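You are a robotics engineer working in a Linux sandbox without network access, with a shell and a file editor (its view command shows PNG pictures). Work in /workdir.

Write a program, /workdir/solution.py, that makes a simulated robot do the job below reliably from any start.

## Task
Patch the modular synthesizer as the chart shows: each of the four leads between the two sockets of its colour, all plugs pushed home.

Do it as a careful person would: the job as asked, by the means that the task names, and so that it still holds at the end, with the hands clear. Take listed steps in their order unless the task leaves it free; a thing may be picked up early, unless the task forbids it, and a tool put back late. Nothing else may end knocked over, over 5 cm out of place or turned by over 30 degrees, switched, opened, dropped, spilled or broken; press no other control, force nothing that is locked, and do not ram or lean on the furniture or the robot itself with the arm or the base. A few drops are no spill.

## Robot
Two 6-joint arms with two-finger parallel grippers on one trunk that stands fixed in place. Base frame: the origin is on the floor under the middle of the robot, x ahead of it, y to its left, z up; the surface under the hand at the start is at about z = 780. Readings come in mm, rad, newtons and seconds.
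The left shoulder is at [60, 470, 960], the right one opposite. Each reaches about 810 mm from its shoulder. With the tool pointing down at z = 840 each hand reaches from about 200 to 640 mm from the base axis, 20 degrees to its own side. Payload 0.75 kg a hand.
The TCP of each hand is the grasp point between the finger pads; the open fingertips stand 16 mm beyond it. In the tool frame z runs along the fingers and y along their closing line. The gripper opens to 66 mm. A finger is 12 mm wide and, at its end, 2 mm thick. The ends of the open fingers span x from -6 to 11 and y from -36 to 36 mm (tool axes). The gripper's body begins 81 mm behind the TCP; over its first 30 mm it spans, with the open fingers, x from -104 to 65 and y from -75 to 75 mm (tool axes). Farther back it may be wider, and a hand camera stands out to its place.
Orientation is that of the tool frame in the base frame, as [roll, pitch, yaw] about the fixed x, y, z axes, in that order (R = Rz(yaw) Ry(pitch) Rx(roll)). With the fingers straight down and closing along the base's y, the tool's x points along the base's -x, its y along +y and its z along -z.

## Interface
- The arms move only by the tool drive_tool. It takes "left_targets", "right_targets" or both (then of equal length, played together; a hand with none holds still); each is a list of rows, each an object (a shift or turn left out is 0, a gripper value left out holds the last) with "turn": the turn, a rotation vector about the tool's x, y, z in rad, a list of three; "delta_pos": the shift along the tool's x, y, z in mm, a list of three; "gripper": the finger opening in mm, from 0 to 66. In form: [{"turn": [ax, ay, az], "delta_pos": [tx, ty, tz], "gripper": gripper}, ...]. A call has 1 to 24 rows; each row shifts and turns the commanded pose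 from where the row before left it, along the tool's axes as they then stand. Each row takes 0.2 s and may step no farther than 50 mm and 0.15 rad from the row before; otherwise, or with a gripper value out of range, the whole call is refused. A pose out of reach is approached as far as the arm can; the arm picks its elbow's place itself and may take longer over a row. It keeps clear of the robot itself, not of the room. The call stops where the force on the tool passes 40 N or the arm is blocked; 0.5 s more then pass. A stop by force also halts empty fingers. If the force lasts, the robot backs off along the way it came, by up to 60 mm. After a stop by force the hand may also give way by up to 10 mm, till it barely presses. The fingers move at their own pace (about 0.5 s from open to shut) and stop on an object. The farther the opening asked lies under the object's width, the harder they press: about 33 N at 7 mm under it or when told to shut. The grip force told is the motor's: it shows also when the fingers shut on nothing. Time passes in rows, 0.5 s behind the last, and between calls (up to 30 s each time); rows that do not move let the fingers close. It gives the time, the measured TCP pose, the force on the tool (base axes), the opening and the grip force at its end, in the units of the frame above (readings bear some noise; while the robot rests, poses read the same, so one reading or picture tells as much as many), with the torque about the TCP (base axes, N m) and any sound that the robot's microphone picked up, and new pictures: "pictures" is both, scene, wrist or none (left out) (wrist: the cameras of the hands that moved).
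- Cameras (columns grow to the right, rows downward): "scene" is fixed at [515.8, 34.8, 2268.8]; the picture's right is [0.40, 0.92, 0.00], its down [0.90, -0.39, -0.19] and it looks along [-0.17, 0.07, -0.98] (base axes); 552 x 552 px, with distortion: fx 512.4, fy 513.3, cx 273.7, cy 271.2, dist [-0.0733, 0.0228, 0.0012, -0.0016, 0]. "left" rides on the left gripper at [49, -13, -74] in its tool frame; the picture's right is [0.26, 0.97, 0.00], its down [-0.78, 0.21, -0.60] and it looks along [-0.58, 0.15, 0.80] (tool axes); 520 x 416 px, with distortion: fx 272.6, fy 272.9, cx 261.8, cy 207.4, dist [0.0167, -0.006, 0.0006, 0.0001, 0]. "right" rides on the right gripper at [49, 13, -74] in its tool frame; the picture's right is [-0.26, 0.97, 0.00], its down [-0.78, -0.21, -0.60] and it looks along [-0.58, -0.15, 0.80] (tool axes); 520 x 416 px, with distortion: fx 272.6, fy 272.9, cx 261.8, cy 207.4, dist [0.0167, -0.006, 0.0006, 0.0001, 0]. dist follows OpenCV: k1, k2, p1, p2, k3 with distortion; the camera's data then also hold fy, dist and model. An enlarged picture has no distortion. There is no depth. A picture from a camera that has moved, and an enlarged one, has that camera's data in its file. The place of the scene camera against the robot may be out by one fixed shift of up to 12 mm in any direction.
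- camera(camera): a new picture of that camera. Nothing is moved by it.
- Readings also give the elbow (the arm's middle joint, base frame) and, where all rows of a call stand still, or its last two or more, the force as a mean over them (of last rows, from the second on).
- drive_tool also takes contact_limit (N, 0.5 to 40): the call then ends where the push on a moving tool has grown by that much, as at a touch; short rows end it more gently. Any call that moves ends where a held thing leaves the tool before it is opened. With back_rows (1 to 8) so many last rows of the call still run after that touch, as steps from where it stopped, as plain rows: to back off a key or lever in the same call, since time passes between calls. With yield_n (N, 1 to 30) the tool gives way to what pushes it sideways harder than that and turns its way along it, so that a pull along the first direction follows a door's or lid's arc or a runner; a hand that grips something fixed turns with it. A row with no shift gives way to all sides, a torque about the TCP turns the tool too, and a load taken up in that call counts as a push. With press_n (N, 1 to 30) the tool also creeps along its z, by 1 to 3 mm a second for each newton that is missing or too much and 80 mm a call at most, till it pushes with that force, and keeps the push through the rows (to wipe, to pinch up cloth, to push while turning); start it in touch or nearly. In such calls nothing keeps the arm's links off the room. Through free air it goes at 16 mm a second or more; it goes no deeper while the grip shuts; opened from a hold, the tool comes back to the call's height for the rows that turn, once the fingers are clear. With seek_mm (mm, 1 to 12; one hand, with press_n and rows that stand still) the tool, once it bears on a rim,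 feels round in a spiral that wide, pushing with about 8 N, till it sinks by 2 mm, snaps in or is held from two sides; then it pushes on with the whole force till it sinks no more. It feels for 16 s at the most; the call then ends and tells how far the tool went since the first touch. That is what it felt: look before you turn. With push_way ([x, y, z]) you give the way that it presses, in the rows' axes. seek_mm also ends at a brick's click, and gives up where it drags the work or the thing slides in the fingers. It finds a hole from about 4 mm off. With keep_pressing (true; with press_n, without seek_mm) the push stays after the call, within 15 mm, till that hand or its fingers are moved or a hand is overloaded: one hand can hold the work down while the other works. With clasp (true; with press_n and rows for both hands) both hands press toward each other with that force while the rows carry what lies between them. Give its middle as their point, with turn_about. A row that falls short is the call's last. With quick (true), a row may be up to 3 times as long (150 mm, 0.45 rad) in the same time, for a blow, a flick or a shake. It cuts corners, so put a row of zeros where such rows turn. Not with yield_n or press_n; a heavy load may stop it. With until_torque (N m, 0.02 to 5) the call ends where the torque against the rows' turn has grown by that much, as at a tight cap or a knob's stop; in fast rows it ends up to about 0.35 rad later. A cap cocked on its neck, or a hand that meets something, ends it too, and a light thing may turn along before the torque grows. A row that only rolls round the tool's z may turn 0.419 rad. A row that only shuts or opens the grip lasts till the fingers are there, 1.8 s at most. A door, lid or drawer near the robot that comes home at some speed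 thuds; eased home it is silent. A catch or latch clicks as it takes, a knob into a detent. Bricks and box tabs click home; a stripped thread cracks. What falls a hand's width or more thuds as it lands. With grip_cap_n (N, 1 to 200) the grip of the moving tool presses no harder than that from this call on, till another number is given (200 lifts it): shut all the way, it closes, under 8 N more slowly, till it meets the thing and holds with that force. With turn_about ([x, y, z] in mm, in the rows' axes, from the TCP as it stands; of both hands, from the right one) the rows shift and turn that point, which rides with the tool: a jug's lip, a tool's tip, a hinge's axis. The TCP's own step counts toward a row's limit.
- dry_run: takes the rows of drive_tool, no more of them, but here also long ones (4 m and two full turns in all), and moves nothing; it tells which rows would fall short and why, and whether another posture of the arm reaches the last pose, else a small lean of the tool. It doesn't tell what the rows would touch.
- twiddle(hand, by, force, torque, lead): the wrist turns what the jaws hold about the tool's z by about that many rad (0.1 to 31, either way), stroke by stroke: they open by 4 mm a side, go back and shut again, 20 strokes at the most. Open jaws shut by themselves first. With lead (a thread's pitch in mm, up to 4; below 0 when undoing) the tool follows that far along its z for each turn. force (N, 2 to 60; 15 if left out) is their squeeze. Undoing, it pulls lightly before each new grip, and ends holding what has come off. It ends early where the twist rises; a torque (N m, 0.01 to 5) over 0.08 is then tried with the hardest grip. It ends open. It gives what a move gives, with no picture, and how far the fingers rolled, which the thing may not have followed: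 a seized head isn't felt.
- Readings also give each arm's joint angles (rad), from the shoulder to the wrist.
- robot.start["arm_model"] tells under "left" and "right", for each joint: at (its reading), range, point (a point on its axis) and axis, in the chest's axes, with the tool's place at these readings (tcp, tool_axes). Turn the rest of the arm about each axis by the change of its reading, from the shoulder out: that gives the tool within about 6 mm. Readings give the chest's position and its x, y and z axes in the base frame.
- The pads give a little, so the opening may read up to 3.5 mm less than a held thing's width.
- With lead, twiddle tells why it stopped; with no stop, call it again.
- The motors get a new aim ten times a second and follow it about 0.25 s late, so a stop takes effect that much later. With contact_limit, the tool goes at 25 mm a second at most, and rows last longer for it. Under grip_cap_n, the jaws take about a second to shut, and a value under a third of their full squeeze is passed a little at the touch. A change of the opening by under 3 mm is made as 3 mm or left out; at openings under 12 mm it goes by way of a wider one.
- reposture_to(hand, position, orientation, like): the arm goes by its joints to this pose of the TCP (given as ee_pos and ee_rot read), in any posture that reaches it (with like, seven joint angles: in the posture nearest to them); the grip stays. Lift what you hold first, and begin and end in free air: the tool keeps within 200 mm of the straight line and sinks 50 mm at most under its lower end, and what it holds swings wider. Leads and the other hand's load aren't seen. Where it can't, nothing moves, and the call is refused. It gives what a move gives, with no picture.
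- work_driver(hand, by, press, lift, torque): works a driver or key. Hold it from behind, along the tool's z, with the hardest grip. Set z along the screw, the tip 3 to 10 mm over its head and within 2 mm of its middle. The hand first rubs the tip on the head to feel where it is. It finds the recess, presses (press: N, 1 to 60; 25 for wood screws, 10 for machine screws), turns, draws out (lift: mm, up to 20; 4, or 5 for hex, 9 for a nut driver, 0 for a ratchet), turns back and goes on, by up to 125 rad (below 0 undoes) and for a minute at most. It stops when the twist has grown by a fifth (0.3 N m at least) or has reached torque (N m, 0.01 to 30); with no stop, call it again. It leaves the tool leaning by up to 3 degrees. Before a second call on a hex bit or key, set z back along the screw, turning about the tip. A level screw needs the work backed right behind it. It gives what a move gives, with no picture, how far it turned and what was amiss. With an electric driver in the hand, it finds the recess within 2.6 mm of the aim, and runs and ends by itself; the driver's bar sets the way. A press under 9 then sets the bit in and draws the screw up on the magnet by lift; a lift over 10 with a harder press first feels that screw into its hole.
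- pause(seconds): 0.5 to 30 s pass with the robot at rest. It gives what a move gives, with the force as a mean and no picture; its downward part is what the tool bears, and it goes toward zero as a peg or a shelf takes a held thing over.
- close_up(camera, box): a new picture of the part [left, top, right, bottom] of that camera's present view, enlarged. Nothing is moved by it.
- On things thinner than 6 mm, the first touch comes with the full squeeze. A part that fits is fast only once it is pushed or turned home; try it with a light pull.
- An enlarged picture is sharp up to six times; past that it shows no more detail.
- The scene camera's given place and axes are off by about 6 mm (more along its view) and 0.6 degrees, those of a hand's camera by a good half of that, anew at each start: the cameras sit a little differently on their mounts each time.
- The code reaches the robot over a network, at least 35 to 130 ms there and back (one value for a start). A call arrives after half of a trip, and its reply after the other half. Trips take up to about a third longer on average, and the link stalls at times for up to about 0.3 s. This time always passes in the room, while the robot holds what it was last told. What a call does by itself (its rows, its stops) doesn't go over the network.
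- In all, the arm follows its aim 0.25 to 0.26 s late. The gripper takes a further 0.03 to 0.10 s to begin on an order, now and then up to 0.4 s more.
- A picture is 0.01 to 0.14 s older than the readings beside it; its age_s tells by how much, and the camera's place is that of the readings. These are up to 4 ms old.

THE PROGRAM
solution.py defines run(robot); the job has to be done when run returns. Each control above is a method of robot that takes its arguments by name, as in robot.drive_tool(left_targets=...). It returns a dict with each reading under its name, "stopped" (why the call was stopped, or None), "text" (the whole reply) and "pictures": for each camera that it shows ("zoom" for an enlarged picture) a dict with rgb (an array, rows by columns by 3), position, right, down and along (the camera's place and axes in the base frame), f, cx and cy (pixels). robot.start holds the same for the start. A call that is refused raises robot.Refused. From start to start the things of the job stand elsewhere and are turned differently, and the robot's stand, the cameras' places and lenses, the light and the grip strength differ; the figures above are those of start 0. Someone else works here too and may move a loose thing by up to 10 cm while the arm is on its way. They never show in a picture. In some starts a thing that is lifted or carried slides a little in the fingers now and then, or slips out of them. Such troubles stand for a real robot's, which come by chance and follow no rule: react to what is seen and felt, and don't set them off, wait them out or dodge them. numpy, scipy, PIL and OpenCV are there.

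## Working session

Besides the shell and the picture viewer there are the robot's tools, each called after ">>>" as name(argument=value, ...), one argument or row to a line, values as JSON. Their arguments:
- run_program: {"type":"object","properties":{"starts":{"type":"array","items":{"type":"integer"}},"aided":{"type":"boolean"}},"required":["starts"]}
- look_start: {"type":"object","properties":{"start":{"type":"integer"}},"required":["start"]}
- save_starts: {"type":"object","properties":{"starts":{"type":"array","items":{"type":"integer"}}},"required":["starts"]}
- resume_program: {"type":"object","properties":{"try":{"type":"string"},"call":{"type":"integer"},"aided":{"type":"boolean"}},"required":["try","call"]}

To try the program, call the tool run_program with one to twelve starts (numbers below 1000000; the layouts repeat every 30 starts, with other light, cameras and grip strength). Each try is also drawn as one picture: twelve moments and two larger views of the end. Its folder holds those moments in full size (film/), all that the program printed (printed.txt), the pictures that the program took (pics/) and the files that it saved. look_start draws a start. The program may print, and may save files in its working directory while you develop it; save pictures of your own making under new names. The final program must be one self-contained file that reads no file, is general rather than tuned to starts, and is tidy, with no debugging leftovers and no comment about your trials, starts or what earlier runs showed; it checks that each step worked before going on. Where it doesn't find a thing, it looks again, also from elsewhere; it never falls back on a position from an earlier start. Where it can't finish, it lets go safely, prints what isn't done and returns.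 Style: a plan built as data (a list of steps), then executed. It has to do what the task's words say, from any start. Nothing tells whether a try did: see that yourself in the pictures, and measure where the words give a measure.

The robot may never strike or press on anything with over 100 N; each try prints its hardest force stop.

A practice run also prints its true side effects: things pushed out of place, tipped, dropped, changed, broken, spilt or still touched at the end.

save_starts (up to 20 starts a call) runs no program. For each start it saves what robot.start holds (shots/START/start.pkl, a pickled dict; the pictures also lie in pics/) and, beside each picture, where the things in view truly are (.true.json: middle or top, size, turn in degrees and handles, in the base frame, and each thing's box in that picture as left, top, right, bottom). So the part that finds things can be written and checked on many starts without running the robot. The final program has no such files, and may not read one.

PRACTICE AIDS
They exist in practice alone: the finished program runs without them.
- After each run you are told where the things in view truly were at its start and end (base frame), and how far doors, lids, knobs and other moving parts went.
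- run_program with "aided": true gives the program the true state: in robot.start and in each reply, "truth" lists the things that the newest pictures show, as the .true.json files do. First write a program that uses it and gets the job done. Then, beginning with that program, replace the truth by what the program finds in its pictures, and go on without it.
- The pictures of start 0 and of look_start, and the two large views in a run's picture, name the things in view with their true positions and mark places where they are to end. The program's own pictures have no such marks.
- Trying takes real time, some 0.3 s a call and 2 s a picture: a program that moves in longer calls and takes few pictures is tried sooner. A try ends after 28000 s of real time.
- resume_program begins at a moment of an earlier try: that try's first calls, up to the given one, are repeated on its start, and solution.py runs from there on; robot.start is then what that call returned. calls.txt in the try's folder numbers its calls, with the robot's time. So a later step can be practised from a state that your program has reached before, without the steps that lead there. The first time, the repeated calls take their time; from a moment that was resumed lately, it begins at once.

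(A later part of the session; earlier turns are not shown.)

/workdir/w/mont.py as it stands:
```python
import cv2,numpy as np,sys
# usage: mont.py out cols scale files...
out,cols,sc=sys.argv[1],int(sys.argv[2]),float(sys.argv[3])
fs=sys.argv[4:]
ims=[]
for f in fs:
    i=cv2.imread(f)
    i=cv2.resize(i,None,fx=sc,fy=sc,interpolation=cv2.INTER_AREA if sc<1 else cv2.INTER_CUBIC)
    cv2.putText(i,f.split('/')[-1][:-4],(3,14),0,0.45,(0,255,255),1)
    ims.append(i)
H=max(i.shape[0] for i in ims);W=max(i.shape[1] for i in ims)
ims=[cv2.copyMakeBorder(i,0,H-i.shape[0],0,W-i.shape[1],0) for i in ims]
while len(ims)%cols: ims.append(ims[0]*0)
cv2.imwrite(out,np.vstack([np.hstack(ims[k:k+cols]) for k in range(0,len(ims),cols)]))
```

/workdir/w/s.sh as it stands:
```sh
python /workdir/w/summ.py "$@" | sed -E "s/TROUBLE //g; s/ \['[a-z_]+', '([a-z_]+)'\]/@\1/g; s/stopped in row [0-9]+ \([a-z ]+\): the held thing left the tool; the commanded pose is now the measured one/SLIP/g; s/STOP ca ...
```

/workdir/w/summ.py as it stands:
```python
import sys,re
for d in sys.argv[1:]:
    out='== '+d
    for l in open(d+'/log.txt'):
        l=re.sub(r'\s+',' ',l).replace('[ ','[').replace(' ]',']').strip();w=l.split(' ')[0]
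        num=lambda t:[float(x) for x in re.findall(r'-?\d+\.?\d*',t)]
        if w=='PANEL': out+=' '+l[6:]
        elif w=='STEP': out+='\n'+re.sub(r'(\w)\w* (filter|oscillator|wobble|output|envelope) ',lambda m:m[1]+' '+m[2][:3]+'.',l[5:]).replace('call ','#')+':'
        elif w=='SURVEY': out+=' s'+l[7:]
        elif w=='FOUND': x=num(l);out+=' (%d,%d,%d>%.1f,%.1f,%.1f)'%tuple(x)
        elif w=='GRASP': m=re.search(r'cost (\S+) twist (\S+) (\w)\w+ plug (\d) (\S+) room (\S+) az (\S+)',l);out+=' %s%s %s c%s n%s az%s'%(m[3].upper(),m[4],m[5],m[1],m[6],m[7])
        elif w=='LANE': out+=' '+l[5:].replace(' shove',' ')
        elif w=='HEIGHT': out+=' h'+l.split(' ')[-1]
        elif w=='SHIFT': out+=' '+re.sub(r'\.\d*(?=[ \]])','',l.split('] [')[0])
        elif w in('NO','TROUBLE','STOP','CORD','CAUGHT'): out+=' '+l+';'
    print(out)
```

>>> run_program(
  starts=[34,122,159,38,37,155,69,78,109,137],
)

```text
start 34: the program ran to its end; ended at 1514 s after 829 calls; force stops 0; side effects: none; picture: runs/047_start34/film.png
truly, at the start (base frame, mm): red patch lead middle [260.0, 381.0, 783.0]; red patch plug middle [273.0, 283.0, 785.0], turned -139.0 degrees; red patch plug middle [314.0, 299.0, 785.0], turned -142.0 degrees; green patch lead middle [425.0, 415.0, 783.0]; green patch plug middle [399.0, 319.0, 785.0], turned -166.0 degrees; green patch plug middle [443.0, 317.0, 785.0], turned -171.0 degrees; yellow patch lead middle [331.0, -294.0, 783.0]; yellow patch plug middle [305.0, -198.0, 785.0], turned -163.0 degrees; yellow patch plug middle [349.0, -197.0, 785.0], turned -150.0 degrees; blue patch lead middle [426.0, -270.0, 783.0]; blue patch plug middle [412.0, -172.0, 785.0], turned -175.0 degrees; blue patch plug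 middle [456.0, -175.0, 785.0], turned -166.0 degrees; wobble knob middle [413.0, 179.0, 838.0], turned to -0.0 degrees (shut -135.0, open 135.0); output knob middle [395.0, -56.0, 838.0], turned to -0.0 degrees (shut -135.0, open 135.0); oscillator knob middle [408.0, 121.0, 838.0], turned to -0.0 degrees (shut -135.0, open 135.0); envelope knob middle [399.0, 3.0, 838.0], turned to -0.0 degrees (shut -135.0, open 135.0)
truly, at the end (base frame, mm): red patch lead middle [371.0, 118.0, 924.0]; red patch plug middle [328.0, 113.0, 842.0], turned 177.0 degrees; red patch plug middle [353.0, 79.0, 842.0], turned -155.0 degrees; green patch lead middle [369.0, 136.0, 927.0]; green patch plug middle [362.0, 197.0, 842.0], turned 143.0 degrees; green patch plug middle [323.0, 82.0, 842.0], turned -154.0 degrees; yellow patch lead middle [375.0, 11.0, 923.0]; yellow patch plug middle [344.0, -38.0, 842.0], turned 84.0 degrees; yellow patch plug middle [336.0, 52.0, 842.0], turned 2.0 degrees; blue patch lead middle [321.0, -41.0, 938.0]; blue patch plug middle [314.0, -64.0, 842.0], turned -48.0 degrees; blue patch plug middle [318.0, -5.0, 842.0], turned -22.0 degrees; wobble knob middle [413.0, 179.0, 838.0], turned to 0.0 degrees (shut -135.0, open 135.0); oscillator knob middle [408.0, 120.0, 838.0], turned to 0.0 degrees (shut -135.0, open 135.0); modular synthesizer middle [364.0, 65.0, 806.0], turned -94.0 degrees; output knob middle [395.0, -56.0, 838.0], turned to 0.0 degrees (shut -135.0, open 135.0)
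truly, parts that move: wobble knob turns from -135 (shut) to 135 (open) degrees: -0 at the start, -0 to -0 on the way, 0 at the end; output knob turns from -135 (shut) to 135 (open) degrees: -0 at the start, -0 to -0 on the way, 0 at the end; oscillator knob turns from -135 (shut) to 135 (open) degrees: -0 at the start, -0 to -0 on the way, 0 at the end; envelope knob turns from -135 (shut) to 135 (open) degrees: -0 at the start, -0 to -0 on the way, 0 at the end; filter knob turns from -135 (shut) to 135 (open) degrees: -0 at the start, -0 to -0 on the way, 0 at the end; drums channel fader slides from 0 (shut) to 72 (open) mm: 0 at the start, 0 to 0 on the way, 0 at the end; tape channel fader slides from 0 (shut) to 72 (open) mm: 0 at the start, 0 to 0 on the way, 0 at the end; wire selector turns from -50 (shut) to 50 (open) degrees: -50 at the start, -50 to -50 on the way, -50 at the end
All four leads are patched, and all plugs were seen to be home.

start 122: the program ran to its end; ended at 1191 s after 688 calls; force stops 0; side effects: none; picture: runs/047_start122/film.png
truly, at the start (base frame, mm): red patch lead middle [381.0, 191.0, 783.0]; red patch plug middle [362.0, 93.0, 785.0], turned -158.0 degrees; red patch plug middle [406.0, 95.0, 785.0], turned -160.0 degrees; green patch lead middle [467.0, 199.0, 783.0]; green patch plug middle [446.0, 102.0, 785.0], turned -163.0 degrees; green patch plug middle [490.0, 103.0, 785.0], turned -168.0 degrees; yellow patch lead middle [360.0, -480.0, 783.0]; yellow patch plug middle [311.0, -393.0, 785.0], turned -126.0 degrees; yellow patch plug middle [353.0, -381.0, 785.0], turned -153.0 degrees; blue patch lead middle [489.0, -459.0, 783.0]; blue patch plug middle [418.0, -390.0, 785.0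], turned -70.0 degrees; blue patch plug middle [455.0, -366.0, 785.0], turned -128.0 degrees; wobble knob middle [461.0, -7.0, 838.0], turned to -0.0 degrees (shut -135.0, open 135.0); oscillator knob middle [467.0, -66.0, 838.0], turned to -0.0 degrees (shut -135.0, open 135.0); filter knob middle [473.0, -124.0, 838.0], turned to -0.0 degrees (shut -135.0, open 135.0); modular synthesizer middle [434.0, -129.0, 806.0], turned -84.0 degrees
truly, at the end (base frame, mm): red patch lead middle [443.0, -83.0, 915.0]; red patch plug middle [389.0, -88.0, 842.0], turned 115.0 degrees; red patch plug middle [420.0, -116.0, 842.0], turned 156.0 degrees; green patch lead middle [423.0, -62.0, 929.0]; green patch plug middle [408.0, 1.0, 842.0], turned 126.0 degrees; green patch plug middle [390.0, -119.0, 842.0], turned 157.0 degrees; yellow patch lead middle [450.0, -187.0, 928.0]; yellow patch plug middle [433.0, -233.0, 842.0], turned 66.0 degrees; yellow patch plug middle [408.0, -146.0, 842.0], turned -34.0 degrees; blue patch lead middle [443.0, -231.0, 923.0]; blue patch plug middle [408.0, -264.0, 842.0], turned 95.0 degrees; blue patch plug middle [402.0, -205.0, 842.0], turned -26.0 degrees; patch chart middle [371.0, 453.0, 835.0], turned -92.0 degrees; modular synthesizer middle [434.0, -129.0, 806.0], turned -84.0 degrees; envelope knob middle [480.0, -183.0, 838.0], turned to 0.0 degrees (shut -135.0, open 135.0); filter knob middle [473.0, -124.0, 838.0], turned to 0.0 degrees (shut -135.0, open 135.0)
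truly, parts that move: wobble knob turns from -135 (shut) to 135 (open) degrees: -0 at the start, -0 to -0 on the way, 0 at the end; oscillator knob turns from -135 (shut) to 135 (open) degrees: -0 at the start, -0 to -0 on the way, 0 at the end; filter knob turns from -135 (shut) to 135 (open) degrees: -0 at the start, -0 to -0 on the way, 0 at the end; output knob turns from -135 (shut) to 135 (open) degrees: -0 at the start, -0 to -0 on the way, 0 at the end; envelope knob turns from -135 (shut) to 135 (open) degrees: -0 at the start, -0 to -0 on the way, 0 at the end; compressor output knob turns from -135 (shut) to 135 (open) degrees: 0 at the start, 0 to 0 on the way, 0 at the end; step one button slides from 0 (shut) to 3 (open) mm: -0 at the start, -0 to -0 on the way, -0 at the end; master fader slides from 0 (shut) to 72 (open) mm: 0 at the start, 0 to 0 on the way, 0 at the end
read_chart: the chart cannot be read
All four leads are patched, and all plugs were seen to be home.

start 159: the program ran to its end; ended at 1393 s after 764 calls; force stops 0; side effects: none; picture: runs/047_start159/film.png
truly, at the start (base frame, mm): red patch lead middle [358.0, 276.0, 784.0]; red patch plug middle [304.0, 191.0, 785.0], turned 156.0 degrees; red patch plug middle [346.0, 179.0, 785.0], turned 162.0 degrees; green patch lead middle [419.0, 281.0, 784.0]; green patch plug middle [404.0, 188.0, 785.0], turned 10.0 degrees; green patch plug middle [448.0, 183.0, 785.0], turned 8.0 degrees; yellow patch lead middle [333.0, -371.0, 783.0]; yellow patch plug middle [298.0, -278.0, 785.0], turned -164.0 degrees; yellow patch plug middle [342.0, -272.0, 785.0], turned -161.0 degrees; blue patch lead middle [419.0, -371.0, 783.0]; blue patch plug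 middle [387.0, -278.0, 785.0], turned -164.0 degrees; blue patch plug middle [431.0, -273.0, 785.0], turned -155.0 degrees; output knob middle [372.0, -150.0, 838.0], turned to -0.0 degrees (shut -135.0, open 135.0); wobble knob middle [371.0, 86.0, 838.0], turned to -0.0 degrees (shut -135.0, open 135.0); envelope knob middle [372.0, -91.0, 838.0], turned to -0.0 degrees (shut -135.0, open 135.0); oscillator knob middle [371.0, 27.0, 838.0], turned to -0.0 degrees (shut -135.0, open 135.0)
truly, at the end (base frame, mm): red patch lead middle [354.0, 19.0, 892.0]; red patch plug middle [291.0, 12.0, 842.0], turned 114.0 degrees; red patch plug middle [319.0, -19.0, 842.0], turned 179.0 degrees; green patch lead middle [342.0, 37.0, 898.0]; green patch plug middle [319.0, 99.0, 842.0], turned -141.0 degrees; green patch plug middle [289.0, -19.0, 842.0], turned -35.0 degrees; yellow patch lead middle [342.0, -91.0, 928.0]; yellow patch plug middle [320.0, -136.0, 842.0], turned 49.0 degrees; yellow patch plug middle [305.0, -48.0, 842.0], turned -35.0 degrees; blue patch lead middle [301.0, -144.0, 935.0]; blue patch plug middle [292.0, -165.0, 842.0], turned -92.0 degrees; blue patch plug middle [292.0, -106.0, 842.0], turned -50.0 degrees
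truly, parts that move: output knob turns from -135 (shut) to 135 (open) degrees: -0 at the start, -0 to -0 on the way, -0 at the end; wobble knob turns from -135 (shut) to 135 (open) degrees: -0 at the start, -0 to -0 on the way, -0 at the end; envelope knob turns from -135 (shut) to 135 (open) degrees: -0 at the start, -0 to -0 on the way, -0 at the end; oscillator knob turns from -135 (shut) to 135 (open) degrees: -0 at the start, -0 to -0 on the way, -0 at the end; drums channel fader slides from 0 (shut) to 72 (open) mm: 0 at the start, 0 to 0 on the way, 0 at the end; filter knob turns from -135 (shut) to 135 (open) degrees: -0 at the start, -0 to -0 on the way, -0 at the end; spare channel fader slides from 0 (shut) to 72 (open) mm: 0 at the start, 0 to 0 on the way, 0 at the end; guitar channel fader slides from 0 (shut) to 72 (open) mm: 0 at the start, 0 to 0 on the way, 0 at the end
patch yellow filter out: stopped in row 6 (right hand): the held thing left the tool; the commanded pose is now the measured one
All four leads are patched, and all plugs were seen to be home.

start 38: the program crashed; ended at 3392 s after 1350 calls; force stops 0; side effects: none; picture: runs/047_start38/film.png
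truly, at the start (base frame, mm): red patch lead middle [477.0, 245.0, 783.0]; red patch plug middle [445.0, 152.0, 785.0], turned -166.0 degrees; red patch plug middle [489.0, 147.0, 785.0], turned -168.0 degrees; green patch lead middle [627.0, 215.0, 783.0]; green patch plug middle [555.0, 147.0, 785.0], turned 159.0 degrees; green patch plug middle [592.0, 123.0, 785.0], turned -73.0 degrees; yellow patch lead middle [415.0, -427.0, 783.0]; yellow patch plug middle [434.0, -330.0, 785.0], turned 164.0 degrees; yellow patch plug middle [474.0, -348.0, 785.0], turned 175.0 degrees; blue patch lead middle [572.0, -428.0, 783.0]; blue patch plug middle [525.0, -341.0, 785.0], turned -120.0 degrees; blue patch plug middle [567.0, -329.0, 785.0], turned -146.0 degrees; wobble knob middle [577.0, 31.0, 838.0], turned to -0.0 degrees (shut -135.0, open 135.0); oscillator knob middle [573.0, -28.0, 838.0], turned to -0.0 degrees (shut -135.0, open 135.0); output knob middle [563.0, -205.0, 838.0], turned to -0.0 degrees (shut -135.0, open 135.0); modular synthesizer middle [530.0, -84.0, 806.0], turned -93.0 degrees
truly, at the end (base frame, mm): red patch lead middle [533.0, -1.0, 868.0]; red patch plug middle [493.0, -37.0, 842.0], turned 101.0 degrees; red patch plug middle [519.0, -70.0, 842.0], turned 157.0 degrees; green patch lead middle [613.0, 58.0, 838.0]; green patch plug middle [596.0, 88.0, 802.0], turned -62.0 degrees; green patch plug middle [570.0, 81.0, 799.0], turned -2.0 degrees; yellow patch lead middle [534.0, -144.0, 930.0]; yellow patch plug middle [512.0, -188.0, 842.0], turned 52.0 degrees; yellow patch plug middle [502.0, -98.0, 842.0], turned -23.0 degrees; blue patch lead middle [508.0, -188.0, 933.0]; blue patch plug middle [482.0, -214.0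, 842.0], turned 81.0 degrees; blue patch plug middle [486.0, -155.0, 842.0], turned -26.0 degrees; filter knob middle [570.0, -87.0, 838.0], turned to -0.0 degrees (shut -135.0, open 135.0); envelope knob middle [566.0, -146.0, 838.0], turned to -0.0 degrees (shut -135.0, open 135.0); oscillator knob middle [573.0, -28.0, 838.0], turned to -0.0 degrees (shut -135.0, open 135.0); output knob middle [563.0, -205.0, 838.0], turned to -0.0 degrees (shut -135.0, open 135.0)
truly, parts that move: wobble knob turns from -135 (shut) to 135 (open) degrees: -0 at the start, -0 to -0 on the way, 0 at the end; oscillator knob turns from -135 (shut) to 135 (open) degrees: -0 at the start, -0 to -0 on the way, -0 at the end; output knob turns from -135 (shut) to 135 (open) degrees: -0 at the start, -0 to -0 on the way, -0 at the end; envelope knob turns from -135 (shut) to 135 (open) degrees: -0 at the start, -0 to -0 on the way, -0 at the end; filter knob turns from -135 (shut) to 135 (open) degrees: -0 at the start, -0 to -0 on the way, -0 at the end; step five button slides from 0 (shut) to 3 (open) mm: -0 at the start, -0 to -0 on the way, -0 at the end; step four button slides from 0 (shut) to 3 (open) mm: -0 at the start, -0 to -0 on the way, -0 at the end; step three button slides from 0 (shut) to 3 (open) mm: -0 at the start, -0 to -0 on the way, -0 at the end
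g cannot be taken as it lies
patch green wobble sine: the green plug cannot be taken as it lies
patch green wobble sine: the green plug cannot be taken as it lies
patch green wobble sine: the green plug cannot be taken as it lies
Traceback (most recent call last):
  File "/workdir/w/lib.py", line 2183, in run
    _run(Counting(robot))
    ~~~~^^^^^^^^^^^^^^^^^
  File "/workdir/w/lib.py", line 2061, in run
    carry_out(job, plan + [("inspect",)])
    ~~~~~~~~~^^^^^^^^^^^^^^^^^^^^^^^^^^^^
  File "/workdir/w/lib.py", line 2045, in carry_out
    done = attempt(job, step)
  File "/workdir/w/lib.py", line 2033, in attempt
    getattr(job, step[0])(*step[1:])
    ~~~~~~~~~~~~~~~~~~~~~^^^^^^^^^^^
  File "/workdir/w/lib.py", line 1985, in patch
    self.plug_in(colour, socket)
    ~~~~~~~~~~~~^^^^^^^^^^^^^^^^
  File "/workdir/w/lib.py", line 2108, in g
    r=f(*a,**k)
  File "/workdir/w/lib.py", line 1947, in plug_in
    if cost <= bearable or not self.shift(colour, socket, handles, anchor, whim):
                               ~~~~~~~~~~^^^^^^^^^^^^^^^^^^^^^^^^^^^^^^^^^^^^^^^
  File "/workdir/w/lib.py", line 1762, in shift
    cord = trace(self.cord_views(start.middle + 20 * UP), colour, start, self.room.solid)
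                 ~~~~~~~~~~~~~~~^^^^^^^^^^^^^^^^^^^^^^^^
  File "/workdir/w/lib.py", line 1648, in cord_views
    return [self.scene.look(target, 560)] + [view for _, view in self.close_views(target, 4, 560, distances=(400, 330, 270))]
                                                                 ~~~~~~~~~~~~~~~~^^^^^^^^^^^^^^^^^^^^^^^^^^^^^^^^^^^^^^^^^^^
  File "/workdir/w/lib.py", line 1572, in close_views
    yield hand, self.look(hand, target, width)
                ~~~~~~~~~^^^^^^^^^^^^^^^^^^^^^
  File "/workdir/w/lib.py", line 1451, in look
    view = hand.look(target, width)
  File "/workdir/w/lib.py", line 473, in look
    view = self.camera.take(target, width)
  File "/workdir/w/lib.py", line 365, in take
    return View(self.robot.close_up(camera=self.name, box=box)["pictures"]["zoom"])
                ~~~~~~~~~~~~~~~~~~~^^^^^^^^^^^^^^^^^^^^^^^^^^^
  File "/workdir/w/lib.py", line 2173, in g
    if STATE['calls']>1350: raise RuntimeError('call cap')
                            ^^^^^^^^^^^^^^^^^^^^^^^^^^^^^^
RuntimeError: call cap

start 37: the program ran to its end; ended at 1194 s after 707 calls; force stops 1, the hardest at 41 N; side effects: none; picture: runs/047_start37/film.png
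truly, at the start (base frame, mm): red patch lead middle [256.0, 209.0, 783.0]; red patch plug middle [247.0, 111.0, 785.0], turned -152.0 degrees; red patch plug middle [290.0, 117.0, 785.0], turned -155.0 degrees; green patch lead middle [400.0, 184.0, 783.0]; green patch plug middle [365.0, 91.0, 785.0], turned -171.0 degrees; green patch plug middle [409.0, 85.0, 785.0], turned -176.0 degrees; yellow patch lead middle [316.0, -459.0, 783.0]; yellow patch plug middle [272.0, -371.0, 785.0], turned -158.0 degrees; yellow patch plug middle [315.0, -360.0, 785.0], turned -156.0 degrees; blue patch lead middle [390.0, -435.0, 783.0]; blue patch plug middle [366.0, -339.0, 785.0], turned -169.0 degrees; blue patch plug middle [410.0, -338.0, 785.0], turned -160.0 degrees; wobble knob middle [388.0, -6.0, 838.0], turned to -0.0 degrees (shut -135.0, open 135.0); oscillator knob middle [392.0, -65.0, 838.0], turned to -0.0 degrees (shut -135.0, open 135.0); output knob middle [404.0, -241.0, 838.0], turned to -0.0 degrees (shut -135.0, open 135.0); filter knob middle [396.0, -123.0, 838.0], turned to -0.0 degrees (shut -135.0, open 135.0)
truly, at the end (base frame, mm): red patch lead middle [364.0, -86.0, 922.0]; red patch plug middle [313.0, -84.0, 842.0], turned 119.0 degrees; red patch plug middle [343.0, -113.0, 842.0], turned 145.0 degrees; green patch lead middle [359.0, -62.0, 921.0]; green patch plug middle [335.0, 4.0, 842.0], turned 116.0 degrees; green patch plug middle [313.0, -115.0, 842.0], turned 160.0 degrees; yellow patch lead middle [373.0, -185.0, 926.0]; yellow patch plug middle [352.0, -231.0, 842.0], turned 51.0 degrees; yellow patch plug middle [330.0, -143.0, 842.0], turned -34.0 degrees; blue patch lead middle [332.0, -237.0, 936.0]; blue patch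 plug middle [326.0, -261.0, 842.0], turned -80.0 degrees; blue patch plug middle [321.0, -202.0, 842.0], turned -35.0 degrees; envelope knob middle [400.0, -182.0, 838.0], turned to -0.0 degrees (shut -135.0, open 135.0); output knob middle [404.0, -241.0, 838.0], turned to -0.0 degrees (shut -135.0, open 135.0); modular synthesizer middle [356.0, -126.0, 806.0], turned -86.0 degrees; filter knob middle [396.0, -123.0, 838.0], turned to -0.0 degrees (shut -135.0, open 135.0)
truly, parts that move: wobble knob turns from -135 (shut) to 135 (open) degrees: -0 at the start, -0 to -0 on the way, -0 at the end; oscillator knob turns from -135 (shut) to 135 (open) degrees: -0 at the start, -0 to -0 on the way, -0 at the end; output knob turns from -135 (shut) to 135 (open) degrees: -0 at the start, -0 to -0 on the way, -0 at the end; filter knob turns from -135 (shut) to 135 (open) degrees: -0 at the start, -0 to -0 on the way, -0 at the end; tape channel fader slides from 0 (shut) to 72 (open) mm: 0 at the start, 0 to 0 on the way, 0 at the end; keys channel fader slides from 0 (shut) to 72 (open) mm: 0 at the start, 0 to 0 on the way, 0 at the end; drums channel fader slides from 0 (shut) to 72 (open) mm: 0 at the start, 0 to 0 on the way, 0 at the end; envelope knob turns from -135 (shut) to 135 (open) degrees: -0 at the start, -0 to -0 on the way, -0 at the end
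patch red filter in: stopped in row 1 (left hand): the force on the tool passed its limit at 41 N (the readings are from after the stop); the commanded pose is now the measured one
All four leads are patched, and all plugs were seen to be home.

start 155: the program ran to its end; ended at 1410 s after 798 calls; force stops 0; side effects: none; picture: runs/047_start155/film.png
truly, at the start (base frame, mm): red patch lead middle [467.0, 266.0, 783.0]; red patch plug middle [452.0, 168.0, 785.0], turned -167.0 degrees; red patch plug middle [496.0, 171.0, 785.0], turned -132.0 degrees; green patch lead middle [567.0, 249.0, 783.0]; green patch plug middle [573.0, 150.0, 785.0], turned -148.0 degrees; green patch plug middle [615.0, 163.0, 785.0], turned -154.0 degrees; yellow patch lead middle [483.0, -425.0, 783.0]; yellow patch plug middle [449.0, -333.0, 785.0], turned -164.0 degrees; yellow patch plug middle [492.0, -327.0, 785.0], turned -162.0 degrees; blue patch lead middle [557.0, -390.0, 783.0]; blue patch plug middle [557.0, -291.0, 785.0], turned 177.0 degrees; blue patch plug middle [600.0, -301.0, 785.0], turned -174.0 degrees; patch chart middle [477.0, 470.0, 835.0], turned -86.0 degrees; compressor ratio knob middle [470.0, 951.0, 870.0], turned to 0.0 degrees (shut -135.0, open 135.0); equaliser in switch middle [467.0, 786.0, 728.0], turned to -18.0 degrees (shut -18.0, open 18.0); pink noise switch middle [467.0, 836.0, 728.0], turned to -18.0 degrees (shut -18.0, open 18.0)
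truly, at the end (base frame, mm): red patch lead middle [534.0, -32.0, 918.0]; red patch plug middle [483.0, -39.0, 842.0], turned 110.0 degrees; red patch plug middle [516.0, -64.0, 842.0], turned 156.0 degrees; green patch lead middle [504.0, -7.0, 933.0]; green patch plug middle [494.0, 52.0, 842.0], turned 160.0 degrees; green patch plug middle [486.0, -70.0, 842.0], turned 158.0 degrees; yellow patch lead middle [548.0, -134.0, 930.0]; yellow patch plug middle [537.0, -180.0, 842.0], turned 73.0 degrees; yellow patch plug middle [506.0, -96.0, 842.0], turned -22.0 degrees; blue patch lead middle [516.0, -191.0, 936.0]; blue patch plug middle [515.0, -213.0, 842.0], turned -75.0 degrees; blue patch plug middle [504.0, -155.0, 842.0], turned -23.0 degrees
truly, parts that move: compressor ratio knob turns from -135 (shut) to 135 (open) degrees: 0 at the start, 0 to 0 on the way, 0 at the end; equaliser in switch turns from -18 (shut) to 18 (open) degrees: -18 at the start, -18 to -18 on the way, -18 at the end; pink noise switch turns from -18 (shut) to 18 (open) degrees: -18 at the start, -18 to -18 on the way, -18 at the end; envelope knob turns from -135 (shut) to 135 (open) degrees: -0 at the start, -0 to -0 on the way, -0 at the end; output knob turns from -135 (shut) to 135 (open) degrees: -0 at the start, -0 to -0 on the way, -0 at the end; filter knob turns from -135 (shut) to 135 (open) degrees: -0 at the start, -0 to -0 on the way, -0 at the end; wobble knob turns from -135 (shut) to 135 (open) degrees: -0 at the start, -0 to -0 on the way, -0 at the end; oscillator knob turns from -135 (shut) to 135 (open) degrees: -0 at the start, -0 to -0 on the way, -0 at the end
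All four leads are patched, and all plugs were seen to be home.

start 69: the program ran to its end; ended at 1274 s after 747 calls; force stops 0; side effects: none; picture: runs/047_start69/film.png
truly, at the start (base frame, mm): red patch lead middle [358.0, 276.0, 784.0]; red patch plug middle [304.0, 191.0, 785.0], turned 156.0 degrees; red patch plug middle [346.0, 179.0, 785.0], turned 162.0 degrees; green patch lead middle [419.0, 281.0, 784.0]; green patch plug middle [404.0, 188.0, 785.0], turned 10.0 degrees; green patch plug middle [448.0, 183.0, 785.0], turned 8.0 degrees; yellow patch lead middle [333.0, -371.0, 783.0]; yellow patch plug middle [298.0, -278.0, 785.0], turned -164.0 degrees; yellow patch plug middle [342.0, -272.0, 785.0], turned -161.0 degrees; blue patch lead middle [419.0, -371.0, 783.0]; blue patch plug middle [387.0, -278.0, 785.0], turned -164.0 degrees; blue patch plug middle [431.0, -273.0, 785.0], turned -155.0 degrees; wobble knob middle [371.0, 86.0, 838.0], turned to -0.0 degrees (shut -135.0, open 135.0); oscillator knob middle [371.0, 27.0, 838.0], turned to -0.0 degrees (shut -135.0, open 135.0); filter knob middle [372.0, -32.0, 838.0], turned to -0.0 degrees (shut -135.0, open 135.0); output knob middle [372.0, -150.0, 838.0], turned to -0.0 degrees (shut -135.0, open 135.0)
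truly, at the end (base frame, mm): red patch lead middle [354.0, 20.0, 895.0]; red patch plug middle [291.0, 12.0, 842.0], turned 115.0 degrees; green patch lead middle [339.0, 31.0, 905.0]; green patch plug middle [319.0, 99.0, 842.0], turned 89.0 degrees; yellow patch lead middle [342.0, -91.0, 928.0]; yellow patch plug middle [320.0, -136.0, 842.0], turned 55.0 degrees; blue patch lead middle [314.0, -136.0, 934.0]; blue patch plug middle [292.0, -165.0, 842.0], turned 93.0 degrees; output knob middle [372.0, -150.0, 838.0], turned to 0.0 degrees (shut -135.0, open 135.0); envelope knob middle [372.0, -91.0, 838.0], turned to 0.0 degrees (shut -135.0, open 135.0); wobble knob middle [371.0, 86.0, 838.0], turned to 0.0 degrees (shut -135.0, open 135.0); modular synthesizer middle [332.0, -32.0, 806.0], turned -90.0 degrees; filter knob middle [372.0, -32.0, 838.0], turned to 0.0 degrees (shut -135.0, open 135.0); oscillator knob middle [371.0, 27.0, 838.0], turned to 0.0 degrees (shut -135.0, open 135.0)
truly, parts that move: wobble knob turns from -135 (shut) to 135 (open) degrees: -0 at the start, -0 to -0 on the way, 0 at the end; oscillator knob turns from -135 (shut) to 135 (open) degrees: -0 at the start, -0 to -0 on the way, 0 at the end; filter knob turns from -135 (shut) to 135 (open) degrees: -0 at the start, -0 to -0 on the way, 0 at the end; output knob turns from -135 (shut) to 135 (open) degrees: -0 at the start, -0 to -0 on the way, 0 at the end; envelope knob turns from -135 (shut) to 135 (open) degrees: -0 at the start, -0 to -0 on the way, 0 at the end; spare channel fader slides from 0 (shut) to 72 (open) mm: 0 at the start, 0 to 0 on the way, 0 at the end; guitar channel fader slides from 0 (shut) to 72 (open) mm: 0 at the start, 0 to 0 on the way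, 0 at the end; master fader slides from 0 (shut) to 72 (open) mm: 0 at the start, 0 to 0 on the way, 0 at the end
All four leads are patched, and all plugs were seen to be home.

start 78: the program ran to its end; ended at 1352 s after 764 calls; force stops 0; side effects: none; picture: runs/047_start78/film.png
truly, at the start (base frame, mm): red patch lead middle [444.0, 319.0, 785.0]; red patch plug middle [383.0, 242.0, 785.0], turned 153.0 degrees; red patch plug middle [417.0, 223.0, 786.0], turned -117.0 degrees; green patch lead middle [464.0, 315.0, 783.0]; green patch plug middle [471.0, 218.0, 785.0], turned 25.0 degrees; green patch plug middle [517.0, 229.0, 785.0], turned 21.0 degrees; yellow patch lead middle [435.0, -398.0, 783.0]; yellow patch plug middle [401.0, -305.0, 785.0], turned 158.0 degrees; yellow patch plug middle [445.0, -300.0, 785.0], turned -166.0 degrees; blue patch lead middle [519.0, -337.0, 783.0]; blue patch plug middle [491.0, -242.0, 785.0], turned -167.0 degrees; blue patch plug middle [535.0, -239.0, 785.0], turned -157.0 degrees; output knob middle [446.0, -147.0, 838.0], turned to -0.0 degrees (shut -135.0, open 135.0); envelope knob middle [452.0, -88.0, 838.0], turned to -0.0 degrees (shut -135.0, open 135.0); wobble knob middle [473.0, 88.0, 838.0], turned to -0.0 degrees (shut -135.0, open 135.0); oscillator knob middle [466.0, 29.0, 838.0], turned to -0.0 degrees (shut -135.0, open 135.0)
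truly, at the end (base frame, mm): red patch lead middle [445.0, 27.0, 901.0]; red patch plug middle [385.0, 24.0, 842.0], turned 107.0 degrees; red patch plug middle [409.0, -10.0, 842.0], turned -170.0 degrees; green patch lead middle [406.0, 56.0, 933.0]; green patch plug middle [423.0, 107.0, 842.0], turned -162.0 degrees; green patch plug middle [379.0, -6.0, 842.0], turned -166.0 degrees; yellow patch lead middle [427.0, -82.0, 925.0]; yellow patch plug middle [396.0, -127.0, 842.0], turned 59.0 degrees; yellow patch plug middle [391.0, -37.0, 842.0], turned -24.0 degrees; blue patch lead middle [388.0, -127.0, 935.0]; blue patch plug middle [365.0, -152.0, 842.0], turned 54.0 degrees; blue patch plug middle [371.0, -93.0, 842.0], turned -24.0 degrees; output knob middle [446.0, -147.0, 838.0], turned to 0.0 degrees (shut -135.0, open 135.0)
truly, parts that move: output knob turns from -135 (shut) to 135 (open) degrees: -0 at the start, -0 to -0 on the way, 0 at the end; envelope knob turns from -135 (shut) to 135 (open) degrees: -0 at the start, -0 to -0 on the way, 0 at the end; wobble knob turns from -135 (shut) to 135 (open) degrees: -0 at the start, -0 to -0 on the way, 0 at the end; oscillator knob turns from -135 (shut) to 135 (open) degrees: -0 at the start, -0 to -0 on the way, 0 at the end; filter knob turns from -135 (shut) to 135 (open) degrees: -0 at the start, -0 to -0 on the way, 0 at the end; step one button slides from 0 (shut) to 3 (open) mm: -0 at the start, -0 to -0 on the way, -0 at the end; cable test button slides from 0 (shut) to 3 (open) mm: -0 at the start, -0 to -0 on the way, -0 at the end; step two button slides from 0 (shut) to 3 (open) mm: -0 at the start, -0 to -0 on the way, -0 at the end
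patch yellow filter out: stopped in row 5 (right hand): the held thing left the tool; the commanded pose is now the measured one
patch blue envelope out: stopped in row 7 (right hand): the held thing left the tool; the commanded pose is now the measured one
All four leads are patched, and all plugs were seen to be home.

start 109: the program ran to its end; ended at 1087 s after 656 calls; force stops 0; side effects: none; picture: runs/047_start109/film.png
truly, at the start (base frame, mm): red patch lead middle [447.0, 285.0, 784.0]; red patch plug middle [380.0, 210.0, 786.0], turned -120.0 degrees; red patch plug middle [421.0, 191.0, 786.0], turned -119.0 degrees; green patch lead middle [443.0, 272.0, 784.0]; green patch plug middle [489.0, 178.0, 785.0], turned -152.0 degrees; green patch plug middle [521.0, 219.0, 786.0], turned -80.0 degrees; yellow patch lead middle [369.0, -270.0, 783.0]; yellow patch plug middle [345.0, -174.0, 785.0], turned -170.0 degrees; yellow patch plug middle [389.0, -173.0, 785.0], turned -168.0 degrees; blue patch lead middle [548.0, -376.0, 783.0]; blue patch plug middle [511.0, -284.0, 785.0], turned -161.0 degrees; blue patch plug middle [555.0, -277.0, 785.0], turned -152.0 degrees; output knob middle [527.0, -159.0, 838.0], turned to -0.0 degrees (shut -135.0, open 135.0); envelope knob middle [531.0, -100.0, 838.0], turned to -0.0 degrees (shut -135.0, open 135.0); wobble knob middle [541.0, 77.0, 838.0], turned to -0.0 degrees (shut -135.0, open 135.0); modular synthesizer middle [494.0, -39.0, 806.0], turned -93.0 degrees
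truly, at the end (base frame, mm): red patch lead middle [515.0, 10.0, 910.0]; red patch plug middle [457.0, 9.0, 842.0], turned 119.0 degrees; red patch plug middle [483.0, -24.0, 842.0], turned 167.0 degrees; green patch lead middle [487.0, 36.0, 933.0]; green patch plug middle [491.0, 94.0, 842.0], turned 150.0 degrees; green patch plug middle [453.0, -22.0, 842.0], turned -178.0 degrees; yellow patch lead middle [490.0, -102.0, 933.0]; yellow patch plug middle [476.0, -142.0, 842.0], turned 40.0 degrees; yellow patch plug middle [467.0, -52.0, 842.0], turned -26.0 degrees; blue patch lead middle [458.0, -147.0, 936.0]; blue patch plug middle [447.0, -168.0, 842.0], turned -71.0 degrees; blue patch plug middle [450.0, -109.0, 842.0], turned -28.0 degrees
truly, parts that move: output knob turns from -135 (shut) to 135 (open) degrees: -0 at the start, -0 to -0 on the way, 0 at the end; envelope knob turns from -135 (shut) to 135 (open) degrees: -0 at the start, -0 to -0 on the way, 0 at the end; wobble knob turns from -135 (shut) to 135 (open) degrees: -0 at the start, -0 to -0 on the way, 0 at the end; filter knob turns from -135 (shut) to 135 (open) degrees: -0 at the start, -0 to -0 on the way, 0 at the end; oscillator knob turns from -135 (shut) to 135 (open) degrees: -0 at the start, -0 to -0 on the way, 0 at the end; step six button slides from 0 (shut) to 3 (open) mm: -0 at the start, -0 to -0 on the way, -0 at the end; drums channel fader slides from 0 (shut) to 72 (open) mm: 0 at the start, 0 to 0 on the way, 0 at the end; keys channel fader slides from 0 (shut) to 72 (open) mm: 0 at the start, 0 to 0 on the way, 0 at the end
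All four leads are patched, and all plugs were seen to be home.

start 137: the program ran to its end; ended at 1259 s after 741 calls; force stops 0; side effects: none; picture: runs/047_start137/film.png
truly, at the start (base frame, mm): red patch lead middle [459.0, 311.0, 783.0]; red patch plug middle [420.0, 221.0, 785.0], turned -168.0 degrees; red patch plug middle [464.0, 212.0, 785.0], turned 175.0 degrees; green patch lead middle [524.0, 325.0, 783.0]; green patch plug middle [513.0, 226.0, 785.0], turned -64.0 degrees; green patch plug middle [556.0, 231.0, 785.0], turned -155.0 degrees; yellow patch lead middle [486.0, -342.0, 783.0]; yellow patch plug middle [434.0, -258.0, 785.0], turned -153.0 degrees; yellow patch plug middle [476.0, -244.0, 785.0], turned -151.0 degrees; blue patch lead middle [638.0, -338.0, 783.0]; blue patch plug middle [566.0, -271.0, 785.0], turned -136.0 degrees; blue patch plug middle [602.0, -246.0, 785.0], turned -127.0 degrees; wobble knob middle [550.0, 97.0, 838.0], turned to -0.0 degrees (shut -135.0, open 135.0); oscillator knob middle [553.0, 38.0, 838.0], turned to -0.0 degrees (shut -135.0, open 135.0); modular synthesizer middle [516.0, -23.0, 806.0], turned -87.0 degrees; filter knob middle [556.0, -21.0, 838.0], turned to -0.0 degrees (shut -135.0, open 135.0)
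truly, at the end (base frame, mm): red patch lead middle [529.0, 20.0, 915.0]; red patch plug middle [474.0, 20.0, 842.0], turned 99.0 degrees; green patch lead middle [524.0, 44.0, 917.0]; green patch plug middle [473.0, -11.0, 842.0], turned 180.0 degrees; yellow patch lead middle [526.0, -81.0, 930.0]; yellow patch plug middle [508.0, -128.0, 842.0], turned 72.0 degrees; yellow patch plug middle [489.0, -39.0, 842.0], turned -11.0 degrees; blue patch lead middle [494.0, -129.0, 936.0]; blue patch plug middle [482.0, -157.0, 842.0], turned 95.0 degrees; blue patch plug middle [479.0, -98.0, 842.0], turned -12.0 degrees
truly, parts that move: wobble knob turns from -135 (shut) to 135 (open) degrees: -0 at the start, -0 to -0 on the way, -0 at the end; oscillator knob turns from -135 (shut) to 135 (open) degrees: -0 at the start, -0 to -0 on the way, -0 at the end; filter knob turns from -135 (shut) to 135 (open) degrees: -0 at the start, -0 to -0 on the way, -0 at the end; recorder power switch turns from -18 (shut) to 18 (open) degrees: -18 at the start, -18 to -18 on the way, -18 at the end; recorder erase button slides from 0 (shut) to 3 (open) mm: -0 at the start, -0 to -0 on the way, -0 at the end; recorder play button slides from 0 (shut) to 3 (open) mm: -0 at the start, -0 to -0 on the way, -0 at the end; step four button slides from 0 (shut) to 3 (open) mm: -0 at the start, -0 to -0 on the way, -0 at the end; step five button slides from 0 (shut) to 3 (open) mm: -0 at the start, -0 to -0 on the way, -0 at the end
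All four leads are patched, and all plugs were seen to be home.
```

```bash
cd /workdir; sh w/s.sh runs/047_start38 | cut -c1-700; for s in 34 122 37; do sh w/s.sh runs/047_start$s | cut -c1-400; done
```

```text
== runs/047_start38 s1 [537. -79. 830.] -3 r-75 g33 y-62 b31
r fil.in #45: s2 (-233,-97,-45>1.0,-0.1,0.0) (-231,-53,-45>1.0,-0.1,0.0) L1 A52 c2.8 n0.0 az-24 [0 0 34] h127 v-53 0.0+0.0 h0.0
r osc.out #101: s3 (-183,-63,-30>-0.3,-0.6,-0.7) L0 A52 c0.9 n0.0 az-84 [0 0 34] h127 v-53 0.0+0.0 h0.2
y fil.out #161: s4 (252,-82,-44>-0.9,0.4,0.0) (268,-41,-43>-0.9,0.4,-0.0) R1 A52 c1.3 n0.0 az-24 [0 0 34] h127 v-42 0.0+0.0 h0.4
y out.in #234: s5 (190,-60,-31>0.5,-0.6,-0.7) R0 A52 c0.6 n0.0 az96 [0 0 34] h127 v-42 0.0+0.0 h0.3
b env.out #313: s6 (258,10,-43>-0.9,-0.3,-0.0) (244,52,-43>-0.9,-0.3,-0.0) R1 A52 c2.4 n0.0 az-24 [-20 -52 57] h150 v-92 0.0+0.0 h0.4
b out.level #383: s7 (192,-6,-31>0.6,-0.5,-0.7) R0 A60 c1.6 n0.0 az72 [0 0 34] h127 v-40 0.0+0.0 h0.7
g fil.sweep #454: s8 (-235,13,-43>0.9,-0.5,0.0) (-213,51,-44>0.8,-0.5,0.0) L0 B52 c14.0 n0.0 az-24 SH c4 b0 L B90 to [-250 -40 -42. s9 (-249,-42,-45>0.8,-0.6,0.0) (-212,51,-45>0.9,-0.5,0.0) L0 A52 c11.6 n0.0 az-24 SH c3 b0 L B75 to [-220 -40 -42. s10 (-221,-40,-45>0.8,-0.5,0.0) (-212,50,-44>0.9,-0.5,0.0) L0 A52 c11.8 n0.0 az-24 SH c3 b0 L A75 to [-250 0 -42. s11 (-231,-11,-44>1.0,-0.1,0.0) (-212,51,-44>0.8,-0.5,0.0) L0 A52 c10.3 n0.0 az-24 SH c3 b0 L A60 to [-220 -0 -42. s12 (-212,51,-44>0.8,-0.5,0.0) (-219,0,-45>1.0,0.0,0.0) L1 A52 c10.6 n0.0 az-24 [-20 -52 57] h150 v-94 0.0+0.0 the plug in the fingers cannot be made out@watch;
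g fil.sweep #668: s13 (-169,-41,-39>-0.0,-1.0,-0.3) NG SH NONE CORD 340.0 [-166. -54. -46.]; SH c3 b94 L B60 to [-201 48 11.6 s14 (-171,20,-27>-0.1,-0.7,-0.8) (-174,47,-24>-0.4,0.0,-0.9) L1 A45 c8.7 n0.0 az-36 SH NONE CORD 350.0 [-171. 55. -45.]; SH NONE EMPTY@check_grip;
g fil.sweep #760: s15 (-167,32,-28>-0.1,-0.7,-0.7) NG SH NONE CORD 350.0 [-169. 62. -51.]; SH NONE CANT@plug_in;
g fil.sweep #794: s16 (-168,32,-27>-0.1,-0.7,-0.7) NG SH NONE CORD 350.0 [-166. 65. -46.]; SH NONE CANT@plug_in;
g wob.sine #828: s17 (-167,32,-28>-0.1,-0.7,-0.7) NG SH NONE CORD 350.0 [-176. 55. -48.]; SH NONE CANT@plug_in;
g wob.sine #862: s18 (-167,32,-28>-0.1,-0.7,-0.7) NG SH NONE CORD 350.0 [-172. 53. -47.]; SH NONE CANT@plug_in;
g wob.sine #896: s19 (-168,32,-27>-0.1,-0.7,-0.7) NG SH NONE CORD 350.0 [-170. 61. -47.]; SH NONE CANT@plug_in;
g wob.sine #930: s20 (-168,32,-27>-0.1,-0.7,-0.7) NG SH NONE CORD 350.0 [-170. 55. -46.]; SH NONE CANT@plug_in;
inspect #964: s21 h0.6 h1.0 h0.3 h0.4 h2.5 h0.7 h1.3 h0.3 h0.7
g fil.sweep #1004: s22 (-168,32,-27>-0.1,-0.7,-0.7) NG SH NONE CORD 350.0 [-172. 53. -49.]; SH NONE CANT@plug_in;
g fil.sweep #1038: s23 (-167,32,-28>-0.1,-0.7,-0.7) NG SH NONE CORD 350.0 [-172. 53. -52.]; SH NONE CANT@plug_in;
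g fil.sweep #1072: s24 (-168,32,-27>-0.1,-0.7,-0.7) (-175,56,-25>-0.5,-0.2,-0.8) NG SH NONE CORD 350.0 [-168. 61. -50.]; SH NONE CANT@plug_in;
g fil.sweep #1106: s25 (-167,32,-28>-0.1,-0.7,-0.7) NG SH NONE CORD 350.0 [-170. 60. -50.]; SH NONE CANT@plug_in;
g wob.sine #1140: s26 (-167,32,-28>-0.1,-0.7,-0.7) NG SH NONE CORD 350.0 [-172. 53. -48.]; SH NONE CANT@plug_in;
g wob.sine #1174: s27 (-167,32,-28>-0.1,-0.7,-0.7) (-175,56,-25>-0.5,-0.2,-0.8) NG SH NONE CORD 350.0 [-181. 55. -44.]; SH NONE CANT@plug_in;
g wob.sine #1208: s28 (-168,32,-27>-0.1,-0.7,-0.7) NG SH NONE CORD 350.0 [-167. 63. -46.]; SH NONE CANT@plug_in;
g wob.sine #1242: s29 (-167,32,-28>-0.1,-0.7,-0.7) (-175,56,-25>-0.5,-0.2,-0.8) NG SH NONE CORD 350.0 [-172. 53. -48.]; SH NONE CANT@plug_in;
inspect #1276: s30 h0.5 h0.9 h0.2 h0.5 h5.0 h0.8 h0.8 h0.3 h0.4 h0.7
g fil.sweep #1318: s31 (-167,32,-28>-0.1,-0.7,-0.7) NG SH NONE
== runs/047_start34 s1 [370. 56. 830.] -6 r-90 g35 y-17 b85
r fil.in #51: s2 (-231,-68,-45>0.9,0.4,0.0) (-212,-108,-45>0.9,0.4,0.0) L0 A52 c2.3 n0.5 az24 [0 0 34] h127 v-67 0.0+0.0 h0.7
r osc.out #117: s3 NG CORD 350.0 [-192. -80. -46.]; SH c1 b59 L B60 to [-195 -33 -17.8 s4 (-239,-39,-40>-0.9,-0.3,-0.3) L0 A60 c1.7 n0.0 az-0 [0 0 34] h127 v-48 0.0+0.0 h0.7
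y fil.out #209: s5 (268,-38,-45>-1.0,-0.1,0.0) (263,5,-45>-1.0,-0.1,-0.0) R1 A52 c2.1 n0.0 az0 [0 0 34] h127 v-27 0.0+0.0 h0.8
y out.in #284: s6 (197,-20,-31>0.6,-0.4,-0.7) R0 A45 c0.5 n0.0 az96 [0 0 34] h127 v-12 0.0+0.0 h0.1
g fil.sweep #354: s7 (-259,15,-44>1.0,0.1,-0.0) (-260,59,-44>1.0,0.0,-0.0) L1 A52 c3.3 n0.0 az24 [28 -48 57] h150 v-90 0.0+0.0 h0.7
g wob.sine #427: s8 NG CORD 340.0 [-188. -12. -37.]; SH c1 b59 L A75 to [-217 -5 16.8 s9 (-207,-10,-33>-0.8,-0.0,-0.6) L0 A52 c1.2 n0.0 az-84 [0 0 34] h127 v-18 0.0+0.0 h0.6
b env.out #535: s10 (234,110,-44>-1.0,0.0,0.0) (234,65,-45>-1.0,0.0,0.0) R1 A52 c10.7 n0.0 az-24 SH c3 b0 R A90 to [250 0 -42. s11 (247,0,-45>-1.0,-0.2,0.0) (234,108,-45>-1.0,0.2,0.0) R1 A60 c7.2 n0.0 az-24 SH c3 b0 R B90 to [220 -0 -42. s12 (233,107,-44>-0.9,0.3,0.0) R0 A45 c6.0 n1.2 az-24 [-24 -75 12] h120 v-115 0.0+0.0 h0.6
b out.level #708: s13 (178,-37,-30>0.4,0.6,-0.7) R0 A70 c3.1 n0.0 az108 [0 0 34] h127 v-45 0.0+0.0 h0.2
inspect #778: s14 h0.6 h0.3 h0.2 hinf hinf hinf h-0.1 h0.2 h0.2 h0.1 h1.0 h0.7
== runs/047_start122 s1 the chart cannot be read@read_chart; s2 [442. -115. 830.] 6 r-25 g59 y-129 b-25
y fil.out #93: s3 (244,-106,-44>-1.0,-0.2,0.0) (251,-150,-44>-1.0,-0.2,0.0) R0 A52 c1.1 n0.0 az-36 [0 0 34] h127 v-107 0.0+0.0 h0.7
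y out.in #156: s4 (189,-87,-33>0.4,-0.7,-0.6) R0 A52 c0.7 n0.0 az84 [0 0 34] h127 v-78 0.0+0.0 h0.4
b env.out #217: s5 (239,-3,-44>-0.9,-0.5,0.0) (259,-42,-44>-0.9,-0.5,0.0) R0 B60 c3.6 n0.0 az-24 [0 0 34] h127 v-85 0.0+0.0 h0.4
b out.level #288: s6 (213,-49,-40>0.6,-0.7,-0.3) R0 B60 c2.4 n0.0 az96 [0 0 34] h127 v-43 0.0+0.0 h0.8
r fil.in #357: s7 (-230,-46,-45>1.0,-0.1,0.0) (-227,-2,-45>1.0,-0.1,0.0) L1 A52 c3.3 n0.0 az-24 [0 0 34] h127 v-12 0.0+0.0 h0.2
r osc.out #425: s8 (-186,-27,-30>-0.4,-0.5,-0.7) L0 A45 c0.4 n0.0 az-96 [0 0 34] h127 v-40 0.0+0.0 h0.4
g fil.sweep #494: s9 (-230,38,-44>1.0,-0.1,0.0) (-226,82,-44>1.0,-0.1,0.0) L1 B45 c2.8 n0.0 az-24 [-28 -48 57] h150 v-90 0.0+0.0 h0.5
g wob.sine #565: s10 (-177,6,-26>-0.5,-0.1,-0.8) L0 A52 c0.6 n0.0 az-96 [0 0 34] h127 v-12 0.0+0.0 h0.6
inspect #637: s11 h0.5 h0.3 h0.4 hinf h0.8 h0.6 hinf h0.8 hinf h0.5 hinf h0.2 h0.1
== runs/047_start37 s1 [356. -135. 830.] 3 r-71 g45 y-79 b15
y fil.out #43: s2 (240,-100,-45>-1.0,-0.2,-0.0) (233,-57,-44>-1.0,-0.2,0.0) R1 A52 c1.2 n0.0 az-36 [0 0 34] h127 v-57 0.0+0.0 h0.5
y out.in #104: s3 (193,-71,-33>0.5,-0.6,-0.6) R0 A52 c0.7 n0.0 az96 [0 0 34] h127 v-53 0.0+0.0 h0.3
r fil.in #172: s4 (-246,-92,-44>1.0,0.1,0.0) (-249,-48,-44>1.0,0.1,0.0) L1 B45 c3.3 n0.0 az-36 [0 0 34] h127 v-45 0.0+0.0 STOP call 240 stopped in row 1 (left hand): the force on the tool passed its limit at 41 N (the readings are from after the stop); the commanded pose is now the measured one; stopped in row 1 (left hand): the force on the tool passed its limit at 41 N (the readings are from aft
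r fil.in #247: h0.2
r osc.out #251: s5 (-185,-41,-30>-0.4,-0.6,-0.7) L0 A52 c0.7 n0.0 az-96 [0 0 34] h127 v-40 0.0+0.0 h0.2
b env.out #319: s6 (217,38,-43>-1.0,0.1,-0.0) (215,-5,-43>-1.0,0.1,-0.0) R0 A52 c1.2 n0.0 az-36 [0 0 34] h150 v-40 0.0+0.0 h0.4
b out.level #396: s7 NG CORD 340.0 [183. -23. -40.]; SH c1 b59 R B75 to [222 -58 16.8 s8 (245,-37,-35>0.8,0.3,-0.5) R0 B60 c2.7 n0.0 az96 [0 0 34] h127 v-40 0.0+0.0 h0.6
g fil.sweep #514: s9 (-209,68,-45>1.0,-0.2,0.0) (-218,24,-45>1.0,-0.2,-0.0) L0 A60 c5.8 n0.0 az-24 [-25 -50 57] h150 v-91 0.0+0.0 h0.4
g wob.sine #592: s10 (-176,-3,-26>-0.5,-0.2,-0.8) L0 A52 c0.6 n0.0 az-108 [0 0 34] h127 v-12 0.0+0.0 h0.6
inspect #664: s11 h0.6 h0.7 h0.4 hinf h0.4 hinf h0.2 h0.6 h0.4 h0.6
```

```bash
cd /workdir; ls runs/047_start38/s*.png | wc -l; python w/mont.py /tmp/m.png 3 0.9 $(ls runs/047_start38/s*.png | head -15)
```

```text
31
```

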